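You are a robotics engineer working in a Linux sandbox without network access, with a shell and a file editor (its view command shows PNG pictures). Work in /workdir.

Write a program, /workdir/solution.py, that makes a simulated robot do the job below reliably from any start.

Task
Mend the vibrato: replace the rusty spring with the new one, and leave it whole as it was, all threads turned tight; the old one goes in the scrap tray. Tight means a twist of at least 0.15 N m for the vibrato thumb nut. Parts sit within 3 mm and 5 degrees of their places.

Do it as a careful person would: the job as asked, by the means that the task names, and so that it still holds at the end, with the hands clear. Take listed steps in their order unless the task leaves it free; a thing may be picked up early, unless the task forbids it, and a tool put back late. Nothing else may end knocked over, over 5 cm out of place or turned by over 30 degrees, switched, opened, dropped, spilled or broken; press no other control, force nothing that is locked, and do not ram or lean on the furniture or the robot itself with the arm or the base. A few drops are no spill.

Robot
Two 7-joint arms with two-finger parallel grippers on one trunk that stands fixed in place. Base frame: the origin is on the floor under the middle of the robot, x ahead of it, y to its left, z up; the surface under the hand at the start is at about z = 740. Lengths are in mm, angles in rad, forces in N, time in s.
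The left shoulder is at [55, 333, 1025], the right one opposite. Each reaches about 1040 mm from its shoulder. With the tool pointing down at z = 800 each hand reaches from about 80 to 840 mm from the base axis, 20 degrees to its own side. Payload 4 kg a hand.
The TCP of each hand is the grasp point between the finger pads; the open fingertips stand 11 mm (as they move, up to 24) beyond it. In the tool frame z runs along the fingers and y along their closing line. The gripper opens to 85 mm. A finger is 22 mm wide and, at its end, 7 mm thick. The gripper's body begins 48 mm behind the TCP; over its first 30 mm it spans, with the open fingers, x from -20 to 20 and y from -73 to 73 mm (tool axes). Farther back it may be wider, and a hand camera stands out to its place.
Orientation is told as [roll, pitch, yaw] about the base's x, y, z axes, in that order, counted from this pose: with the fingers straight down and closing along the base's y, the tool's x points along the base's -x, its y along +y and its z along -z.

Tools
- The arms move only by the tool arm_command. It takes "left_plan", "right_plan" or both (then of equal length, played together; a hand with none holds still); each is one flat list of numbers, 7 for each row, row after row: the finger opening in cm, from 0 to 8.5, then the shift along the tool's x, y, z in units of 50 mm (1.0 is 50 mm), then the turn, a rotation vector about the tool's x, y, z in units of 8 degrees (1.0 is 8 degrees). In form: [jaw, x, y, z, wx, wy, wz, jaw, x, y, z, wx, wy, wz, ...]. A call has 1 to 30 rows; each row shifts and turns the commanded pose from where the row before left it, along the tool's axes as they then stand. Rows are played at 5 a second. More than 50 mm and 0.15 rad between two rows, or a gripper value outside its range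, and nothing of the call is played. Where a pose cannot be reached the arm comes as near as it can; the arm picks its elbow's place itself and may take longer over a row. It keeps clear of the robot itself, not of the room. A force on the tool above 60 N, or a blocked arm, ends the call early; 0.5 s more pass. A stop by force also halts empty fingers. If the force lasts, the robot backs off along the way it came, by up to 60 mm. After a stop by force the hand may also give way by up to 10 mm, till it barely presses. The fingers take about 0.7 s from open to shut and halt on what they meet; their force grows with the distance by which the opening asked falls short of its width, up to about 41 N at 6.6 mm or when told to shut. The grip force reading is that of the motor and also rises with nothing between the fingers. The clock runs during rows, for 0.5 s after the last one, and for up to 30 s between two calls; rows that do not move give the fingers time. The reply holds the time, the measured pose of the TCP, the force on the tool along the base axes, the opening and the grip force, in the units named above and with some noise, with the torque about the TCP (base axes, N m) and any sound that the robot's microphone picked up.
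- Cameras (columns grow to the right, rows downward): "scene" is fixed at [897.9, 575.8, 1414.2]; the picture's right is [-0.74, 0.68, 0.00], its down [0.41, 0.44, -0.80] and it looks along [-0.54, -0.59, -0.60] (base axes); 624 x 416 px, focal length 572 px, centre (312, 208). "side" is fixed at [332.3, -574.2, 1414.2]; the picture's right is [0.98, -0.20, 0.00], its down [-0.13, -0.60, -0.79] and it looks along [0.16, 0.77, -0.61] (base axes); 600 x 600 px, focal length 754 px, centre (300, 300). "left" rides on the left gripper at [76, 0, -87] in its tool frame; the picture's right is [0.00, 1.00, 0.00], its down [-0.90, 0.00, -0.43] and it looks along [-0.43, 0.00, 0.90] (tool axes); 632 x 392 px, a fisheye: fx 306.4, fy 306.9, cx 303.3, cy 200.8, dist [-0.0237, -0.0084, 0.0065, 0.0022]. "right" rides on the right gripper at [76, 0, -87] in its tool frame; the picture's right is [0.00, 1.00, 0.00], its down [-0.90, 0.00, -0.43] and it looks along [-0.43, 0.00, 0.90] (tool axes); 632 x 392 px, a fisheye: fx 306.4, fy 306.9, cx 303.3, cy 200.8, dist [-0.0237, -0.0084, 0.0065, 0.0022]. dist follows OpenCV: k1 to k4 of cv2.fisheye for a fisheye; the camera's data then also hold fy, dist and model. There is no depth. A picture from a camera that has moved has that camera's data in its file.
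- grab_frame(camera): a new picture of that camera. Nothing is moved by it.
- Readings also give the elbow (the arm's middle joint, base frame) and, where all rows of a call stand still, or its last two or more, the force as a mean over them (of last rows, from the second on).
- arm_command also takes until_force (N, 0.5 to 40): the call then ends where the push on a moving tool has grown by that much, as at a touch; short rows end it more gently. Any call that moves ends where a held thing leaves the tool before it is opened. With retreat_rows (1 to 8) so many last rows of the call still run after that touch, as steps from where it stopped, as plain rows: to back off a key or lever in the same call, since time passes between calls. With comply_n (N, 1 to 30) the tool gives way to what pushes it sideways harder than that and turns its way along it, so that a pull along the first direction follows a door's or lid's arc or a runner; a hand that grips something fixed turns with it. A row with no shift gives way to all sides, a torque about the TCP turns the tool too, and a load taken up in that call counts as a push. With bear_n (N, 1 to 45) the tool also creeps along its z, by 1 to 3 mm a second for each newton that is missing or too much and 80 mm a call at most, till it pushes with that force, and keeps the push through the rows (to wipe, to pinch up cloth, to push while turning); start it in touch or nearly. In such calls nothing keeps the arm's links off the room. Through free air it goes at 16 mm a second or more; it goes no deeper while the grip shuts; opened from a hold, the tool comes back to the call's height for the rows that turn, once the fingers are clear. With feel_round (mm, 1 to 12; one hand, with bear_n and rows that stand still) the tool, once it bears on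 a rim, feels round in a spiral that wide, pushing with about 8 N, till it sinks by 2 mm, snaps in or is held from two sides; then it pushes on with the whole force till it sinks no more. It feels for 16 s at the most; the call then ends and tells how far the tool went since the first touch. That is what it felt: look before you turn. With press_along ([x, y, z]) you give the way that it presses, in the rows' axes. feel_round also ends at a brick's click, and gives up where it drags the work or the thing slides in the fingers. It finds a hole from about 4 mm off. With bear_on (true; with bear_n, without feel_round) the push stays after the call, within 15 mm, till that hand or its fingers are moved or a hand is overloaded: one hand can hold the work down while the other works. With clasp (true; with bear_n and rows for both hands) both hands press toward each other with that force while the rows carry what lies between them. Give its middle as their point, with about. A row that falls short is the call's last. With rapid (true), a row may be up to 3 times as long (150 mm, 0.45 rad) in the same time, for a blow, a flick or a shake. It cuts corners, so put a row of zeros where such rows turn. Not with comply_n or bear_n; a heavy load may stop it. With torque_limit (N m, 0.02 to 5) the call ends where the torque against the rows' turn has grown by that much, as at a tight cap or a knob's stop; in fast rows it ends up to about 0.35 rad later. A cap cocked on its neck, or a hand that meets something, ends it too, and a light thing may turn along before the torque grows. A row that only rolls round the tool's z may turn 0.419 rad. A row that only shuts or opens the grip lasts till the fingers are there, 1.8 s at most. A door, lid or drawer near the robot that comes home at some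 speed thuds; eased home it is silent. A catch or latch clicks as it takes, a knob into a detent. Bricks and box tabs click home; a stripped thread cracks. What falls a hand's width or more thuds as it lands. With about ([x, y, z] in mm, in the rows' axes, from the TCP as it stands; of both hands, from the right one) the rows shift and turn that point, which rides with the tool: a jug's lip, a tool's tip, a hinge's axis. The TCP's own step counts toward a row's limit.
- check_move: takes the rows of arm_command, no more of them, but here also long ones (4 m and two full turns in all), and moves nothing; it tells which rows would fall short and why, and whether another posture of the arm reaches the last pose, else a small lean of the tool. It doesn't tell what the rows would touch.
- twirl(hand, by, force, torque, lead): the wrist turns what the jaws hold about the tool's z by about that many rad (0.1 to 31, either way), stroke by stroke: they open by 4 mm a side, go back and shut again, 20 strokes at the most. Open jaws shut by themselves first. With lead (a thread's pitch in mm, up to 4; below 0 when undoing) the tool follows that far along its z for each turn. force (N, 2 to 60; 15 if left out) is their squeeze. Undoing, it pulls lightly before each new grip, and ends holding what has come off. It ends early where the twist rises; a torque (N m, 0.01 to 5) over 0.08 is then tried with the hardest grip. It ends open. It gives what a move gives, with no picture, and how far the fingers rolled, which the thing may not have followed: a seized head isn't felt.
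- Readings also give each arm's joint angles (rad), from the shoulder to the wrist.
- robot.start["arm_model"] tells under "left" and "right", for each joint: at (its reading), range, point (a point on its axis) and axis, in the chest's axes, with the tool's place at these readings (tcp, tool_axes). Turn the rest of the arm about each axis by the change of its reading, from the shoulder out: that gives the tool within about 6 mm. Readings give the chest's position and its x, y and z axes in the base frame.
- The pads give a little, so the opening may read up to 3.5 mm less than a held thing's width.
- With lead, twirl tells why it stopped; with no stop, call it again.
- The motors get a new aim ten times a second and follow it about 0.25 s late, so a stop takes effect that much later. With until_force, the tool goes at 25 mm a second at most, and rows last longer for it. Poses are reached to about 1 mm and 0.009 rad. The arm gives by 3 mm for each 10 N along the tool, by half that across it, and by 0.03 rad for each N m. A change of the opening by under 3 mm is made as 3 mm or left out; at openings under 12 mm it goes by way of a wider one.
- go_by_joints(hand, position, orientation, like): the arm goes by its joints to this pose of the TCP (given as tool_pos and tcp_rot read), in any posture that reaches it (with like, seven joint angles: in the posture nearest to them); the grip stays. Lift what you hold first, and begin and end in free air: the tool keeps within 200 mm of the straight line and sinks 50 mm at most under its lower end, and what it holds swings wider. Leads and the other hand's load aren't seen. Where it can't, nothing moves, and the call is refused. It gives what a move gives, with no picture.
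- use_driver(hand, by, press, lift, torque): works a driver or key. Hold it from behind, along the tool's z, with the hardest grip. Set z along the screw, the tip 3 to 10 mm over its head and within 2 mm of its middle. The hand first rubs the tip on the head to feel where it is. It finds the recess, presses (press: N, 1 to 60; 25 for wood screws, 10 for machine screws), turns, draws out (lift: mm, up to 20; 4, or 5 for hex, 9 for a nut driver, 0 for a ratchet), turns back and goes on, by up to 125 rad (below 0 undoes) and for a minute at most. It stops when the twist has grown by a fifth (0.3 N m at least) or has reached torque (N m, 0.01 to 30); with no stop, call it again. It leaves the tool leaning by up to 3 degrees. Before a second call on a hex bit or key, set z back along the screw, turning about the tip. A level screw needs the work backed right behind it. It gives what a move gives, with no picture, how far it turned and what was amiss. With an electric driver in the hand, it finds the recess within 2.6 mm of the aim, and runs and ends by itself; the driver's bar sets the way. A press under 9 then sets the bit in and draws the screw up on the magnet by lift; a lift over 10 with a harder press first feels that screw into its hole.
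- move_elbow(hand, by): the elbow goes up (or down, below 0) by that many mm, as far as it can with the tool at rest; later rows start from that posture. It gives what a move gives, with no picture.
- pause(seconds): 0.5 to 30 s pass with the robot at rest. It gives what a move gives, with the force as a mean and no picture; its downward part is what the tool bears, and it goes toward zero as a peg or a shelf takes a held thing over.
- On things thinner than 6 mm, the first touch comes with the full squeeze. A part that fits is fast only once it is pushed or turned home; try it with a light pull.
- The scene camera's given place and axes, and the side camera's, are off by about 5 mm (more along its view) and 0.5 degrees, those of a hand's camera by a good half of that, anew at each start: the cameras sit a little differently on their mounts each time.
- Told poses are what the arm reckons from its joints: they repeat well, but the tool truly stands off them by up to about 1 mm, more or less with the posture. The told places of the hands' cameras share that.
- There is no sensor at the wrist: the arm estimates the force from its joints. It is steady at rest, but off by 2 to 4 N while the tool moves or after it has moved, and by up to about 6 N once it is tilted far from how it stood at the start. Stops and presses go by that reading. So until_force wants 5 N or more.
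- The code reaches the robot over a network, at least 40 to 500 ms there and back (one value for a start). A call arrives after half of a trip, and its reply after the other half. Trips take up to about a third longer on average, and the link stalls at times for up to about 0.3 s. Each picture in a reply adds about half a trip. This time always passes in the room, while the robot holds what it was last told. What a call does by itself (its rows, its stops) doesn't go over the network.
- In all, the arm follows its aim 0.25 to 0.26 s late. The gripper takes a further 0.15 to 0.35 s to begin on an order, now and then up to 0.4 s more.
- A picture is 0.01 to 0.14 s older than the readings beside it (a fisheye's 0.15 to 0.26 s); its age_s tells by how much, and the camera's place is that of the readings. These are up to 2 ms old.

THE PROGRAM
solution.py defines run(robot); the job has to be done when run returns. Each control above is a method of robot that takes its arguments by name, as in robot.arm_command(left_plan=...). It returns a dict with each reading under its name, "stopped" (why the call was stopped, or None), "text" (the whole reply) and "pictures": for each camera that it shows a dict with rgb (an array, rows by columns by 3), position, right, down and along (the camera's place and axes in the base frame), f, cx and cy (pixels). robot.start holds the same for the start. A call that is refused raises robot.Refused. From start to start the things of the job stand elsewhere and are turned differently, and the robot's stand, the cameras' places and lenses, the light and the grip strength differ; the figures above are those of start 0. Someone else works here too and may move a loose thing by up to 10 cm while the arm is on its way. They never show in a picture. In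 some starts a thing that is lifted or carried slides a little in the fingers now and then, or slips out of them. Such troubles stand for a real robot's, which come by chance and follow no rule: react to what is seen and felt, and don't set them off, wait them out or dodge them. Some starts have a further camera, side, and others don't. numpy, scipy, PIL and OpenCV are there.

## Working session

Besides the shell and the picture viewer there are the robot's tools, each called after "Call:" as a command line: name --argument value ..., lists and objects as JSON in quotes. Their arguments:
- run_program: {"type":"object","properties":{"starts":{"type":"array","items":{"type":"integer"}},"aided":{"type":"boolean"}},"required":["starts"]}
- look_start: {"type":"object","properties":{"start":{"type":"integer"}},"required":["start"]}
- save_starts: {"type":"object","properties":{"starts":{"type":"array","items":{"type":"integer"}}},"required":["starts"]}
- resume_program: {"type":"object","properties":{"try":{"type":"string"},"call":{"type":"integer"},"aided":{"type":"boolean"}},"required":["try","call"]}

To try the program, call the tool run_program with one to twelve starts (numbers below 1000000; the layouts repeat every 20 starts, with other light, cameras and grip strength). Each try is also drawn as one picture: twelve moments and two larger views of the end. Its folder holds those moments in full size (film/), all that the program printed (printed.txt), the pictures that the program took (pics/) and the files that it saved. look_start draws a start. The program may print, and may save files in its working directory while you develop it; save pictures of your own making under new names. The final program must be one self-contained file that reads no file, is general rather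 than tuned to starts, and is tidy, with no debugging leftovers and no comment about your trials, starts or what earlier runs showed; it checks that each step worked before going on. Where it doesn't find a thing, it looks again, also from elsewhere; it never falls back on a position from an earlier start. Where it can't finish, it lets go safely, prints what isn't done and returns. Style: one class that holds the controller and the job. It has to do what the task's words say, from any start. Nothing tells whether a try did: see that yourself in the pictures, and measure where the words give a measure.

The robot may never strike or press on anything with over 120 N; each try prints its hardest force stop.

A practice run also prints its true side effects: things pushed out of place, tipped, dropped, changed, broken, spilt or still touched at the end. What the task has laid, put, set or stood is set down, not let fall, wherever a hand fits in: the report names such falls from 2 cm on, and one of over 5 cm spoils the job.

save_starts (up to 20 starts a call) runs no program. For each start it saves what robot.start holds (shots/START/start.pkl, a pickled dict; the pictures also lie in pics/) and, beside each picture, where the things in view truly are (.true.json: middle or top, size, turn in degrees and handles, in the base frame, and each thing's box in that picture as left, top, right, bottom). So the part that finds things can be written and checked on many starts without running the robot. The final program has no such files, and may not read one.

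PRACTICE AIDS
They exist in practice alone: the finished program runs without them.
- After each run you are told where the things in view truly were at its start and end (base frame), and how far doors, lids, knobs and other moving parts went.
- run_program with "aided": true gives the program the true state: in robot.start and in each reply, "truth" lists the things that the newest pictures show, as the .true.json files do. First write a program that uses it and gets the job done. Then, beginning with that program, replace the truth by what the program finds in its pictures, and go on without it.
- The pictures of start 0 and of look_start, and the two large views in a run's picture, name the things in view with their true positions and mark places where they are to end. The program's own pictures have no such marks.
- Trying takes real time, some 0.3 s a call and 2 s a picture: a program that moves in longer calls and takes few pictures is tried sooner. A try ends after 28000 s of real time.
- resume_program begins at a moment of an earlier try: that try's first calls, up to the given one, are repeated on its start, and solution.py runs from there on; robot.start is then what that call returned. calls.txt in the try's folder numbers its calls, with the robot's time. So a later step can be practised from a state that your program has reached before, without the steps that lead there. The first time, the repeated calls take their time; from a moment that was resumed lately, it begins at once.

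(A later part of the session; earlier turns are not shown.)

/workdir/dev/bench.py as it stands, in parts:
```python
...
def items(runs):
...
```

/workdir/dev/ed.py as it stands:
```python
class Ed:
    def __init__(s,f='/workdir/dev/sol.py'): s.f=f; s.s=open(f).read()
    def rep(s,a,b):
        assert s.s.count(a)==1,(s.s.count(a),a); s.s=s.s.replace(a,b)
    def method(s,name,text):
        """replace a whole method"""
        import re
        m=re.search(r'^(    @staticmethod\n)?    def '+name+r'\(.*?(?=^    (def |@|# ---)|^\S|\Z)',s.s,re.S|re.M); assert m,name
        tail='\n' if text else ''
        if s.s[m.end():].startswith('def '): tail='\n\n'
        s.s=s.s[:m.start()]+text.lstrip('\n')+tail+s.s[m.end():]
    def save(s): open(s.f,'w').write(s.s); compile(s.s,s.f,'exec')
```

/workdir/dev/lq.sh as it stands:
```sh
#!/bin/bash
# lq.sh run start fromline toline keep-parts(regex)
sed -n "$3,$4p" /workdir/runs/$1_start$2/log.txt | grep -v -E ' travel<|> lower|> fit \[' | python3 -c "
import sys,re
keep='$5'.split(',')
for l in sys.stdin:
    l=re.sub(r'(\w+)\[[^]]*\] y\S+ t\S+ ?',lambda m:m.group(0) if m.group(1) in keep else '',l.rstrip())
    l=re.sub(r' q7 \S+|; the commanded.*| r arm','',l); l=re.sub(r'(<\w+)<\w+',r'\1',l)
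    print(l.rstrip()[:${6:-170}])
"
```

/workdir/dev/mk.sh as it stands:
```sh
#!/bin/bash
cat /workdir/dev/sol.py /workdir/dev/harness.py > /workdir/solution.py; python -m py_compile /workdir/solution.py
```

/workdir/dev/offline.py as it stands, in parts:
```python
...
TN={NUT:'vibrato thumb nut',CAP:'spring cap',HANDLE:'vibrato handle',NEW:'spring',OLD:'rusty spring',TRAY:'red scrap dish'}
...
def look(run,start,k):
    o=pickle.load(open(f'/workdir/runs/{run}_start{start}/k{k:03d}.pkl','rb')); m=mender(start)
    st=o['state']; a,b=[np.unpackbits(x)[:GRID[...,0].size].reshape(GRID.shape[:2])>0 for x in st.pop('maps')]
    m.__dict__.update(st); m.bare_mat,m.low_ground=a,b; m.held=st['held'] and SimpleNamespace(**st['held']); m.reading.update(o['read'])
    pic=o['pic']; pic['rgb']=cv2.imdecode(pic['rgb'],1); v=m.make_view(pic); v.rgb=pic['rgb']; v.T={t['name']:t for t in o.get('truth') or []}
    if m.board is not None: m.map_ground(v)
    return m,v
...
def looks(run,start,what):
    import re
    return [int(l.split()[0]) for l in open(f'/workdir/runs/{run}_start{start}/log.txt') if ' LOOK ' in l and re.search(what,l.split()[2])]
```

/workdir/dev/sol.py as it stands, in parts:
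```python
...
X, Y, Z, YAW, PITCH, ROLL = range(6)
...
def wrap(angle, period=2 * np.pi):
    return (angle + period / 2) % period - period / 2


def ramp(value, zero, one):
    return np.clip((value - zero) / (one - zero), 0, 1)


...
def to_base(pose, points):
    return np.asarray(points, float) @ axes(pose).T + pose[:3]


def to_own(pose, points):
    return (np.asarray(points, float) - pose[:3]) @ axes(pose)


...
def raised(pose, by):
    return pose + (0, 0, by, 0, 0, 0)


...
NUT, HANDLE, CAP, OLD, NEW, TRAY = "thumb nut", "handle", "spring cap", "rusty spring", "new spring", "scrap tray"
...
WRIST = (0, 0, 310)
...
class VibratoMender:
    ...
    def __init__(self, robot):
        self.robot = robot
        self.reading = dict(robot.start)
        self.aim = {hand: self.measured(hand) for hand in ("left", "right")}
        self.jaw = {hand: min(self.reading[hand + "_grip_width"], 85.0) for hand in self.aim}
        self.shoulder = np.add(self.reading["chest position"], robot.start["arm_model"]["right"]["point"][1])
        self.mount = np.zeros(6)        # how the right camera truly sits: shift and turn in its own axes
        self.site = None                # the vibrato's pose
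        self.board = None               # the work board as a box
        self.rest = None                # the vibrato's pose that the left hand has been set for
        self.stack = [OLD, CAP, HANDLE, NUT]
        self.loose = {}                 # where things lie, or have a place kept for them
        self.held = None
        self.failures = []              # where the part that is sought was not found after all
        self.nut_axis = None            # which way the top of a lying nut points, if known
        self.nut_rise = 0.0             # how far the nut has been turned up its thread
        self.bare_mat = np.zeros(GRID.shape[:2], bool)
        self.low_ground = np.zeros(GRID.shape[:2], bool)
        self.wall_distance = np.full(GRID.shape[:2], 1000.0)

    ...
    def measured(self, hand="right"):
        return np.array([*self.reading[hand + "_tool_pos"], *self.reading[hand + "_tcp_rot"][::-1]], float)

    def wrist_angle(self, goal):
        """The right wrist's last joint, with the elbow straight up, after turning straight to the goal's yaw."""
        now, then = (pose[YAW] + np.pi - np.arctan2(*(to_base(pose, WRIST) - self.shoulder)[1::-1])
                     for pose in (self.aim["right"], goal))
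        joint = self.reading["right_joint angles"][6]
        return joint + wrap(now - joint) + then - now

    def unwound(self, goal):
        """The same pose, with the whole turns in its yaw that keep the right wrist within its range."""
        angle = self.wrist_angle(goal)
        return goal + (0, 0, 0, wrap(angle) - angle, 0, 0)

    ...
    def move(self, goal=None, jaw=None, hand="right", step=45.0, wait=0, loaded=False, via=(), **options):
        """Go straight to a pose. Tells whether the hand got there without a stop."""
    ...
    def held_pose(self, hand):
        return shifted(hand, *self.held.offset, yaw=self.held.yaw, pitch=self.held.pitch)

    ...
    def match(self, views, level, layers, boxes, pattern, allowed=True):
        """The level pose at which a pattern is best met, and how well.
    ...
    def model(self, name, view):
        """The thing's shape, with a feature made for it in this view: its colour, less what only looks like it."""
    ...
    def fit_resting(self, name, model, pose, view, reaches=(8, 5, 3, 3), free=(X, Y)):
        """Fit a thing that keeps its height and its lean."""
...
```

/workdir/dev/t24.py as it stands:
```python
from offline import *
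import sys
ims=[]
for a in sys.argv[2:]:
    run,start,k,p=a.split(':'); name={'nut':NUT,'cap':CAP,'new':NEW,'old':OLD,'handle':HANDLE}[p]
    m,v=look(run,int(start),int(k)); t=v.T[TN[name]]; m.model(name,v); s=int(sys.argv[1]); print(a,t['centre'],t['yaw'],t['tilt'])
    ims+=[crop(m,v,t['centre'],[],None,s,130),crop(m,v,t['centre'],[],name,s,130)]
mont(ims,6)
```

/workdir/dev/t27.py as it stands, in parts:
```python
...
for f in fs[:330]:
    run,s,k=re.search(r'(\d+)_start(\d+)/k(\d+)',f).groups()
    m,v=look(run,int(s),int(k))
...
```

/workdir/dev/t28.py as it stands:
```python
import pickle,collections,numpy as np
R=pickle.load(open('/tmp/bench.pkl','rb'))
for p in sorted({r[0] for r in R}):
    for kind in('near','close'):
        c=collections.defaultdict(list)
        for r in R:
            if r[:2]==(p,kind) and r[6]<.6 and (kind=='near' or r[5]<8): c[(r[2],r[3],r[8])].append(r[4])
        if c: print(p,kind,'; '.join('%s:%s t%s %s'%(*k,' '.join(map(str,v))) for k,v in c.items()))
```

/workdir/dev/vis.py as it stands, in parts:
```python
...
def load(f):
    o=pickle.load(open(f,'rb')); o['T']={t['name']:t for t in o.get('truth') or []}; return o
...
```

```bash
cd /workdir/dev && cat > t29.py <<'EOF'
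from offline import *
import re
out=[]
for f in sorted(glob.glob('/workdir/runs/01[2467]_start*/log.txt')):
    s=int(re.search(r'start(\d+)',f).group(1)); d=[]
    k=sorted(glob.glob(f[:-7]+'k*.pkl'))
    if not k: continue
    sh=pickle.load(open(k[0],'rb'))['state']['shoulder']
    for l in open(f):
        g=re.match(r'(\d+) t\d+ (\S+) r \w+ \[(\S+) (\S+) (\S+) \| (\S+) (\S+) (\S+)\].* q7 (\S+)',l)
        if g:
            p=np.array([float(x) for x in g.groups()[2:8]]); p[3:]=np.radians(p[3:])
            if abs(p[4])>.05 or int(g.group(1))<6: continue
            now=p[YAW]+np.pi-np.arctan2(*(to_base(p,WRIST)-sh)[1::-1])
            d.append((wrap(float(g.group(9))-now),int(g.group(1))))
    if not d: continue
    a=np.array(d); big=a[np.abs(a[:,0])>.6]
    out.append('%s %.2f..%.2f%s'%(f.split('/')[-2].replace('_start',':'),a[:,0].min(),a[:,0].max(),' from %d-%d'%(big[0,1],big[-1,1]) if len(big) else ''))
print(' | '.join(out))
for k in (490,528,538):
    print(pickle.load(open(f'/workdir/runs/017_start65/k{k}.pkl','rb'))['read']['right_joint angles'])
EOF
python t29.py; ./lq.sh 017 65 1 776 nut | grep -E '^(47[89]|48[0-9]) ' | cut -c1-150; grep -E '^(50[0-9]|52[1-9]) t' ../runs/017_start65/log.txt | sed -E 's/F \[.*\] w//' | cut -c1-110
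```

```text
012:1 -1.18..0.88 from 30-235 | 012:10 -1.13..0.81 from 39-228 | 012:11 -1.09..0.82 from 39-282 | 012:12 -0.97..0.81 from 30-335 | 012:2 -0.44..0.34 | 012:3 -0.89..0.73 from 39-171 | 012:4 -1.08..0.67 from 39-126 | 012:5 -0.98..0.85 from 30-87 | 012:6 -0.71..0.59 from 96-101 | 012:7 -1.07..0.74 from 39-323 | 012:8 -1.15..0.82 from 30-260 | 012:9 -1.15..0.85 from 30-125 | 014:42 -0.52..0.69 from 176-181 | 014:43 -0.93..0.73 from 29-260 | 014:45 -1.16..0.89 from 29-225 | 014:47 -0.98..0.74 from 29-227 | 014:51 -1.01..0.82 from 35-232 | 014:53 -0.82..-0.68 from 7-33 | 014:54 -1.00..0.73 from 29-228 | 014:55 -0.99..0.80 from 29-230 | 014:56 -0.72..0.60 from 51-91 | 014:57 -1.15..0.87 from 29-226 | 014:58 -1.00..0.87 from 29-375 | 014:59 -0.70..0.49 from 104-110 | 016:53 -1.14..0.85 from 31-81 | 016:58 -1.09..0.88 from 31-106 | 016:60 -0.78..0.56 from 82-87 | 016:61 -1.15..0.87 from 31-87 | 016:62 -0.49..0.36 | 016:63 -0.88..0.72 from 44-261 | 017:53 -1.11..0.85 from 31-82 | 017:58 -1.19..0.87 from 31-103 | 017:61 -1.21..0.88 from 31-275 | 017:62 -0.90..0.37 from 136-367 | 017:64 -0.98..0.66 from 37-442 | 017:65 -2.85..0.88 from 31-546
[1.569, 0.934, 1.372, 1.759, -0.955, 1.295, -1.497]
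[1.515, 0.606, 1.417, 2.21, 2.389, -0.979, -2.775]
[1.136, 0.574, 0.478, 1.74, 2.822, -0.908, -0.496]
478 t790 lower<start_nut [377.6 3.6 859.7 | 1.7 -0.1 -0.2] F [1.4, 0.0, 2.9] w 20.3 STOP stopped in row 9 (right hand): the force on the tool changed 
479 t794 turn_nut<start_nut [378.4 4.5 859.8 | 92.0 -0.1 -0.2] F [-1.2, -1.0, 3.0] w 20.3
480 t795 nut_is_free<start_nut [377.8 4.3 860.6 | 91.7 0.0 -0.2] F [-0.6, -1.1, 0.7] w 20.3
481 t796 nut_is_free<start_nut [377.5 4.2 860.0 | 91.7 -0.1 -0.2] F [-1.1, -0.6, 4.3] w 20.3
482 t797 let_go<grasp_nut_anew [377.8 4.3 858.6 | 91.7 -0.1 -0.2] F [-0.1, -1.0, 1.7] w 34.4
483 t804 grasp_nut_anew<screw_on [373.7 4.1 858.6 | -29.9 0.0 -0.1] F [0.9, -0.6, 0.0] w 34.4
484 t805 grasp_nut_anew<screw_on [373.7 4.0 858.5 | 1.9 -0.1 -0.1] F [1.3, -2.0, -0.1] w 34.4
485 t807 close_on<grasp_nut_anew [373.8 3.9 858.5 | 1.9 -0.1 -0.1] F [1.3, -1.9, -0.2] w 13.6
486 t808 close_on<grasp_nut_anew [373.8 3.9 858.5 | 1.9 -0.1 -0.1] F [1.3, -1.9, -0.2] w 37.6
500 t836 travel<pick_up<fetch r arm [262.0 -23.6 811.1 | -59.7 45.1 -0.1]  35.2 q7 -0.744     
501 t837 travel<pick_up<fetch r arm [262.2 -23.6 807.1 | -59.9 45.0 -0.2]  35.5 q7 -0.737     
503 t838 pick_up<fetch<get_hold_of r arm [260.7 -24.0 794.7 | -58.5 45.0 -0.2]  35.2 q7 -0.712     
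504 t840 lower<pick_up<fetch r arm [260.7 -24.0 778.9 | -58.6 45.0 -0.2]  35.2 q7 -0.681     
505 t842 close_on<pick_up<fetch r arm [260.6 -24.0 779.0 | -58.6 44.9 -0.2]  20.3 q7 -0.681     
506 t843 pick_up<fetch<get_hold_of r arm [260.7 -24.2 790.9 | -58.6 44.9 -0.2]  20.3 q7 -0.696     
521 t845 travel<set_down<park r arm [261.0 -24.3 822.6 | -58.6 44.9 -0.2]  20.3 q7 -0.773     
522 t850 travel<set_down<park r arm [403.7 -167.7 822.7 | -179.1 -45.2 -0.3]  20.3 q7 -2.871     
523 t851 travel<set_down<park r arm [402.8 -167.5 789.7 | -178.9 -45.0 -0.3]  20.3 q7 -2.861     
524 t854 lower<set_down<park r arm [403.3 -167.9 778.0 | -179.0 -45.0 -0.2]  20.3 q7 -2.859 STOP stopped in ro
525 t855 let_go<set_down<park r arm [403.3 -167.9 778.0 | -179.0 -45.0 -0.3]  34.7 q7 -2.859     
526 t856 set_down<park<fetch r arm [403.0 -167.6 812.9 | -179.0 -44.9 -0.2]  34.7 q7 -2.864     
527 t858 travel<look_at<find r arm [328.4 -168.6 878.1 | -179.2 0.0 -0.3]  60.8 q7 -2.775     
529 t860 travel<pick_up<fetch r arm [389.2 -168.5 807.3 | -179.2 -0.1 -0.2]  35.5 q7 -2.594     
```

```bash
cd /workdir/dev && ./lq.sh 017 65 1 776 nut | grep -A40 -E '^46[6-9] ' | head -24 | cut -c1-140; cat > t30.py <<'EOF'
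import re,glob,numpy as np
np.set_printoptions(precision=1,suppress=True,linewidth=200)
D={}
for f in sorted(glob.glob('/workdir/runs/01[2467]_start*/log.txt')):
    L=[g.groups() for g in (re.match(r'(\d+) t\d+ (\S+) r \w+ \[\S+ \S+ (\S+) \|.*F \[\S+ \S+ (\S+)\]',l) for l in open(f)) if g]
    for i,l in enumerate(L):
        if l[1].startswith('turn_nut') and i+2<len(L) and L[i+1][1].startswith('nut_is_free'):
            z0,z1,z2=(float(L[i+k][2]) for k in range(3)); f0,f1,f2=(float(L[i+k][3]) for k in range(3))
            kind=l[1].split('<')[1]+(' held' if z2<z1 else ' second' if L[i+3][1].startswith('nut_is') else ' free')
            D.setdefault(kind,[]).append((z1-z0,z2-z0,f0,f1,f2, z0-float(L[i-1][2])))
for k,a in D.items(): print(k,len(a),'rise1 rise2 f0 f1 f2 sink'); print(np.percentile(a,(0,5,50,95,100),axis=0))
EOF
python t30.py
```

```text
468 LOOK look<pick_up nut[325, -18, 763] y-85 t90
   > fit_resting thumb nut [329.2 -17.9 759.4 | 0.0 0.0 0.0] -> [324.4 -18.0 759.4 | 0.0 0.0 0.0] 0.03
469 t774 pick_up<fetch [325.6 -18.5 795.0 | -179.3 0.1 -0.1] F [1.9, -1.1, 1.4] w 35.5
470 t776 lower<pick_up [325.3 -17.9 778.7 | -179.3 0.1 -0.1] F [1.7, -0.4, 1.0] w 35.5
471 t778 close_on<pick_up [325.1 -18.2 778.9 | -179.3 0.0 0.1] F [0.8, -1.0, 0.7] w 20.3
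   > close_on True [ -4.13  -0.   -19.54]
472 t779 pick_up<fetch [325.1 -18.6 791.1 | -179.3 0.0 0.1] F [0.6, -0.3, -1.2] w 20.3
473 LOOK look<check_grasp nut[325, -19, 775] y-90 t90
   > inhand nut [4.24 0.37 3.44] tilt 90
   > fit_resting thumb nut [329.2 -18.6 771.6 | -179.3 0.0 0.1] -> [322.2 -18.7 771.6 | -179.3 0.0 0.1] 0.00
476 LOOK look<check_vibrato nut[379, 4, 857] y91 t90
   > inhand nut [ 5.1  -0.09  4.24] tilt 90
477 t787 start_nut<screw_on [377.3 3.5 864.2 | 1.8 -0.1 -0.2] F [2.0, 0.4, 1.3] w 20.3
478 t790 lower<start_nut [377.6 3.6 859.7 | 1.7 -0.1 -0.2] F [1.4, 0.0, 2.9] w 20.3 STOP stopped in row 9 (right hand): the force on the too
479 t794 turn_nut<start_nut [378.4 4.5 859.8 | 92.0 -0.1 -0.2] F [-1.2, -1.0, 3.0] w 20.3
480 t795 nut_is_free<start_nut [377.8 4.3 860.6 | 91.7 0.0 -0.2] F [-0.6, -1.1, 0.7] w 20.3
481 t796 nut_is_free<start_nut [377.5 4.2 860.0 | 91.7 -0.1 -0.2] F [-1.1, -0.6, 4.3] w 20.3
482 t797 let_go<grasp_nut_anew [377.8 4.3 858.6 | 91.7 -0.1 -0.2] F [-0.1, -1.0, 1.7] w 34.4
483 t804 grasp_nut_anew<screw_on [373.7 4.1 858.6 | -29.9 0.0 -0.1] F [0.9, -0.6, 0.0] w 34.4
484 t805 grasp_nut_anew<screw_on [373.7 4.0 858.5 | 1.9 -0.1 -0.1] F [1.3, -2.0, -0.1] w 34.4
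485 t807 close_on<grasp_nut_anew [373.8 3.9 858.5 | 1.9 -0.1 -0.1] F [1.3, -1.9, -0.2] w 13.6
486 t808 close_on<grasp_nut_anew [373.8 3.9 858.5 | 1.9 -0.1 -0.1] F [1.3, -1.9, -0.2] w 37.6
   > close_on False None
!! InterruptedError bring the nut is not between the fingers
unscrew held 243 rise1 rise2 f0 f1 f2 sink
[[-0.2 -1.6 -5.4 -9.1 -5.8 -0.5]
 [ 0.1 -0.7 -3.8 -8.4 -4.5  0. ]
 [ 0.4  0.  -0.9 -6.  -1.8  0.7]
 [ 1.7  0.6  1.8 -0.5  2.1  1.4]
 [ 1.9  1.3  3.5  1.1  3.2  2.7]]
unscrew free 90 rise1 rise2 f0 f1 f2 sink
[[ 0.   0.  -5.  -8.6 -5.4 -0.7]
 [ 0.   0.  -1.3 -6.4 -2.7  0.1]
 [ 0.   0.   0.6 -2.3  0.1  0.8]
 [ 2.9  6.4  3.   0.4  2.3  1.6]
 [ 3.1  6.7  3.3  1.5  5.1  2. ]]
start_nut free 11 rise1 rise2 f0 f1 f2 sink
[[ 0.   0.  -1.5 -7.3 -2.1 -1.3]
 [ 0.   0.  -1.1 -6.4 -1.7 -1.2]
 [ 0.   0.   0.4 -3.6 -0.5 -0.9]
 [ 0.   0.   3.4 -0.3  3.  -0.5]
 [ 0.   0.   3.4  0.8  3.1 -0.4]]
start_nut held 8 rise1 rise2 f0 f1 f2 sink
[[ 0.  -0.1 -5.1 -9.2 -5.7 -1.8]
 [ 0.1 -0.1 -4.  -8.6 -5.  -1.5]
 [ 0.3  0.1  0.4 -5.5 -0.9 -0.6]
 [ 0.9  0.5  2.8 -0.8  3.6 -0. ]
 [ 0.9  0.6  3.   0.7  4.3  0.1]]
unscrew second 1 rise1 rise2 f0 f1 f2 sink
[[ 2.1  4.8 -2.6 -8.  -8.1  0.8]
 [ 2.1  4.8 -2.6 -8.  -8.1  0.8]
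 [ 2.1  4.8 -2.6 -8.  -8.1  0.8]
 [ 2.1  4.8 -2.6 -8.  -8.1  0.8]
 [ 2.1  4.8 -2.6 -8.  -8.1  0.8]]
```

```bash
cd /workdir/dev && export OMP_NUM_THREADS=1 && cat > t31.py <<'EOF'
from offline import *
import re
D={}
for d in sorted(glob.glob('/workdir/runs/01[2467]_start*')):
    run,s=re.search(r'(\d+)_start(\d+)',d).groups()
    for k in looks(run,s,'check_grasp'):
        m,v=look(run,int(s),k); n=m.held.name; p=m.held_pose(m.measured()); t=v.T.get(TN[n])
        f,sh=m.fit_resting(n,m.model(n,v),p,v,(10,6,3,3),(X,))
        tx=to_own(p,t['centre'])[X]-(48*np.cos(m.held.yaw) if n==HANDLE else 0)
        D.setdefault(n,[]).append((sh,to_own(p,f[:3])[X],tx,t['tilt'],f'{run}:{s}:{k}'))
for n,a in D.items():
    b=np.array([x[:4] for x in a]); print(n,len(a),'share',np.percentile(b[:,0],(0,10,50)),'slide',np.percentile(b[:,1],(0,10,50,90,100)),'true',np.percentile(b[:,2],(0,50,100)),[(x[4],round(x[0],2),x[3]) for x in a if x[0]<.5 or x[3]>4][:8])
EOF
python t31.py | sed 's/np.float64//g'
```

```text
new spring 43 share [0.   0.51 0.86] slide [-1.07 -0.43  0.26  1.27  2.14] true [-3.23 -0.4   1.11] [('012:3:173', (1.0), 180), ('012:3:209', (0.93), 180), ('014:43:187', (0.5), 180), ('016:63:159', (0.0), 180), ('016:63:171', (0.64), 180), ('016:63:183', (1.0), 180), ('017:61:149', (0.47), 0), ('017:61:315', (0.93), 180)]
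spring cap 22 share [0.54 0.63 0.88] slide [0.28 0.37 0.79 1.28 1.33] true [-1.87 -0.37  1.37] []
handle 20 share [0.09 0.18 0.45] slide [-0.46 -0.25  0.29  0.7   0.94] true [-1.57 -0.13  1.32] [('012:1:193', (0.33), 0), ('012:10:186', (0.48), 0), ('012:12:294', (0.3), 0), ('014:42:238', (0.15), 0), ('014:54:192', (0.42), 0), ('014:55:194', (0.09), 0), ('014:56:186', (0.18), 0), ('014:57:190', (0.42), 0)]
thumb nut 24 share [0.   0.   0.49] slide [-0.91 -0.12  0.36  1.02  6.99] true [-1.77  0.7   4.24] [('012:1:212', (0.0), 1), ('014:43:241', (0.0), 0), ('014:51:213', (0.46), 0), ('014:54:209', (0.46), 0), ('014:57:207', (0.3), 0), ('014:59:236', (0.0), 0), ('016:60:188', (0.46), 0), ('016:60:200', (0.32), 1)]
```

```bash
cd /workdir/dev && python t24.py 2 012:1:212:nut 014:43:241:nut 014:51:213:nut 014:59:236:nut 017:62:500:nut 017:65:473:nut >/dev/null
```

```text
(no output)
```

View /tmp/a.png

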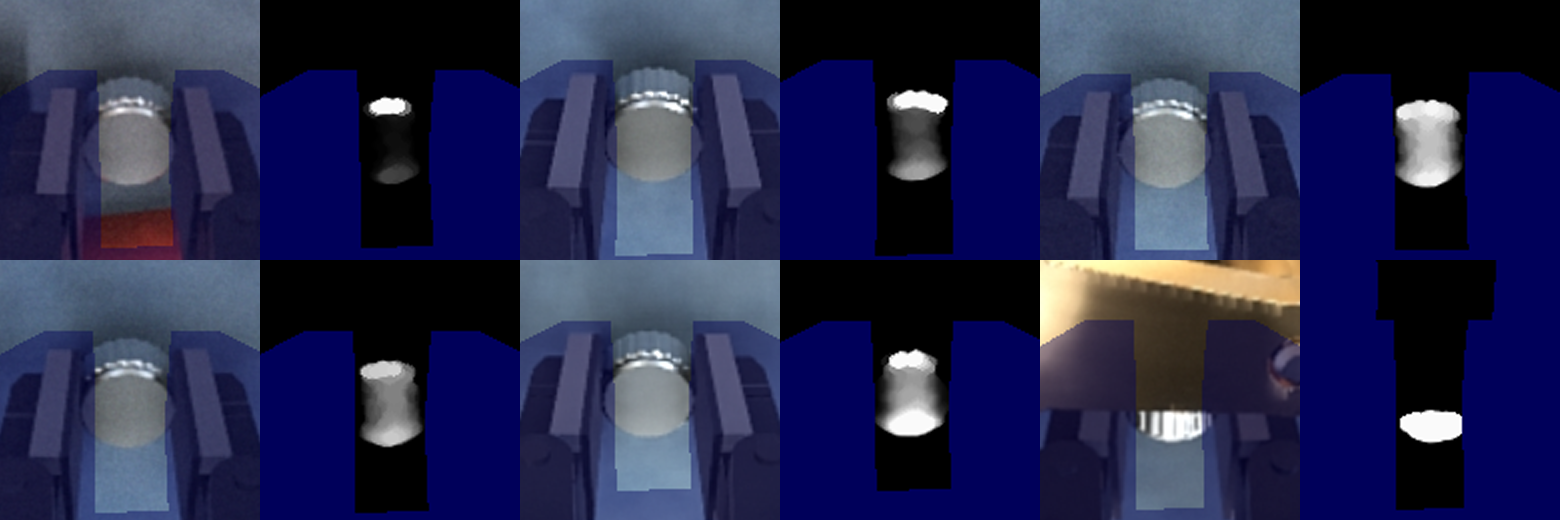

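```bash
cd /workdir/dev && export OMP_NUM_THREADS=1 && cat > /tmp/e1.py <<'EOF'
from ed import Ed
e=Ed()
e.rep('''        pale = ramp(shade, 0.85, 1.1)
        no_shadow = np.maximum(pale, ramp(''','''        no_shadow = np.maximum(ramp(shade, 0.85, 1.1), ramp(''')
e.rep('''"pale grey": grey * pale * ramp(warmth, 0.06, 0.04),''','''"pale grey": grey * ramp(shade, 0.6, 0.8) * ramp(warmth + 0.02 * ramp(shade, 1.1, 1.4), 0.08, 0.06),''')
e.rep('''            if self.measured()[Z] - before < 0.85 * lift - 0.2:''','''            if self.measured()[Z] < min(before + 0.85 * lift - 0.2, hand[Z] + lift - 0.8):''')
e.rep('''        here, goal = self.aim["right"], self.unwound(goal)
        jaw = self.jaw["right"] if jaw is None else jaw
''','''        if self.reading["right_joint angles"][5] < 0 and not self.held:
            self.rise()
            self.stand_by("right", self.jaw["right"])
        here, goal = self.aim["right"], self.unwound(goal)
        jaw = self.jaw["right"] if jaw is None else jaw
''')
e.rep('''        """Bring the right hand to a pose: up, across and down."""''','''        """Bring the right hand to a pose: up, across and down. A wrist that has flipped over is righted first."""''')
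e.rep('''    def stand_by(self, hand, jaw):''','''    def rise(self):
        self.move(raised(self.aim["right"], max(0, self.site[Z] + 190 - self.aim["right"][Z])))

    def stand_by(self, hand, jaw):''')
e.rep('''            self.move(raised(self.aim["right"], max(0, self.site[Z] + 170 - self.aim["right"][Z])))
''','''            self.rise()
''')
e.save()
EOF
PYTHONPATH=. python /tmp/e1.py; python t31.py | sed 's/np.float64//g' | grep nut;  python bench.py nut 012 014 016 017 2>&1 | sed 's/worst.*//; s/ \[(.*//' | cut -c1-110; python t28.py
```

```text
thumb nut 24 share [0.   0.63 0.89] slide [-0.95 -0.18  0.37  1.04  7.01] true [-1.77  0.7   4.24] [('012:1:212', (0.0), 1), ('017:65:473', (0.0), 90)]
nut close n 41 miss 0 low 10 err med/90/max [  1.34 125.13 293.96] share 10/50 [0. 1.] 
nut near n 88 miss 1 low 1 err med/90/max [1.48 2.29 7.6 ] share 10/50 [0.81 0.96] 
nut far n 269 miss 20 low 22 err med/90/max [1.41 3.39 7.07] share 10/50 [0.74 1.  ] 
nut false 204 >.55: 119
nut near 014:58 t90 128; 016:62 t90 124
nut close 014:42 t90 112; 017:62 t90 154 222; 017:65 t90 406
```

```bash
cd /workdir/dev && export OMP_NUM_THREADS=1 && cat > /tmp/e1.py <<'EOF'
from ed import Ed
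e=Ed()
e.rep('''        no_shadow = np.maximum(ramp(shade, 0.85, 1.1), ramp(''','''        pale = ramp(shade, 0.85, 1.1)
        no_shadow = np.maximum(pale, ramp(''')
e.rep('''"pale grey": grey * ramp(shade, 0.6, 0.8) * ramp(warmth + 0.02 * ramp(shade, 1.1, 1.4), 0.08, 0.06),''','''"pale grey": grey if self.held else grey * pale * ramp(warmth, 0.06, 0.04),''')
e.save()
EOF
PYTHONPATH=. python /tmp/e1.py; python t31.py | sed 's/np.float64//g' | grep nut; sed -i 's/^_DROPS = .*/_DROPS = 0/' harness.py; ./mk.sh
```

```text
thumb nut 24 share [0.   0.65 0.89] slide [-0.94 -0.18  0.38  1.03  7.01] true [-1.77  0.7   4.24] [('012:1:212', (0.0), 1), ('017:65:473', (0.0), 90)]
```

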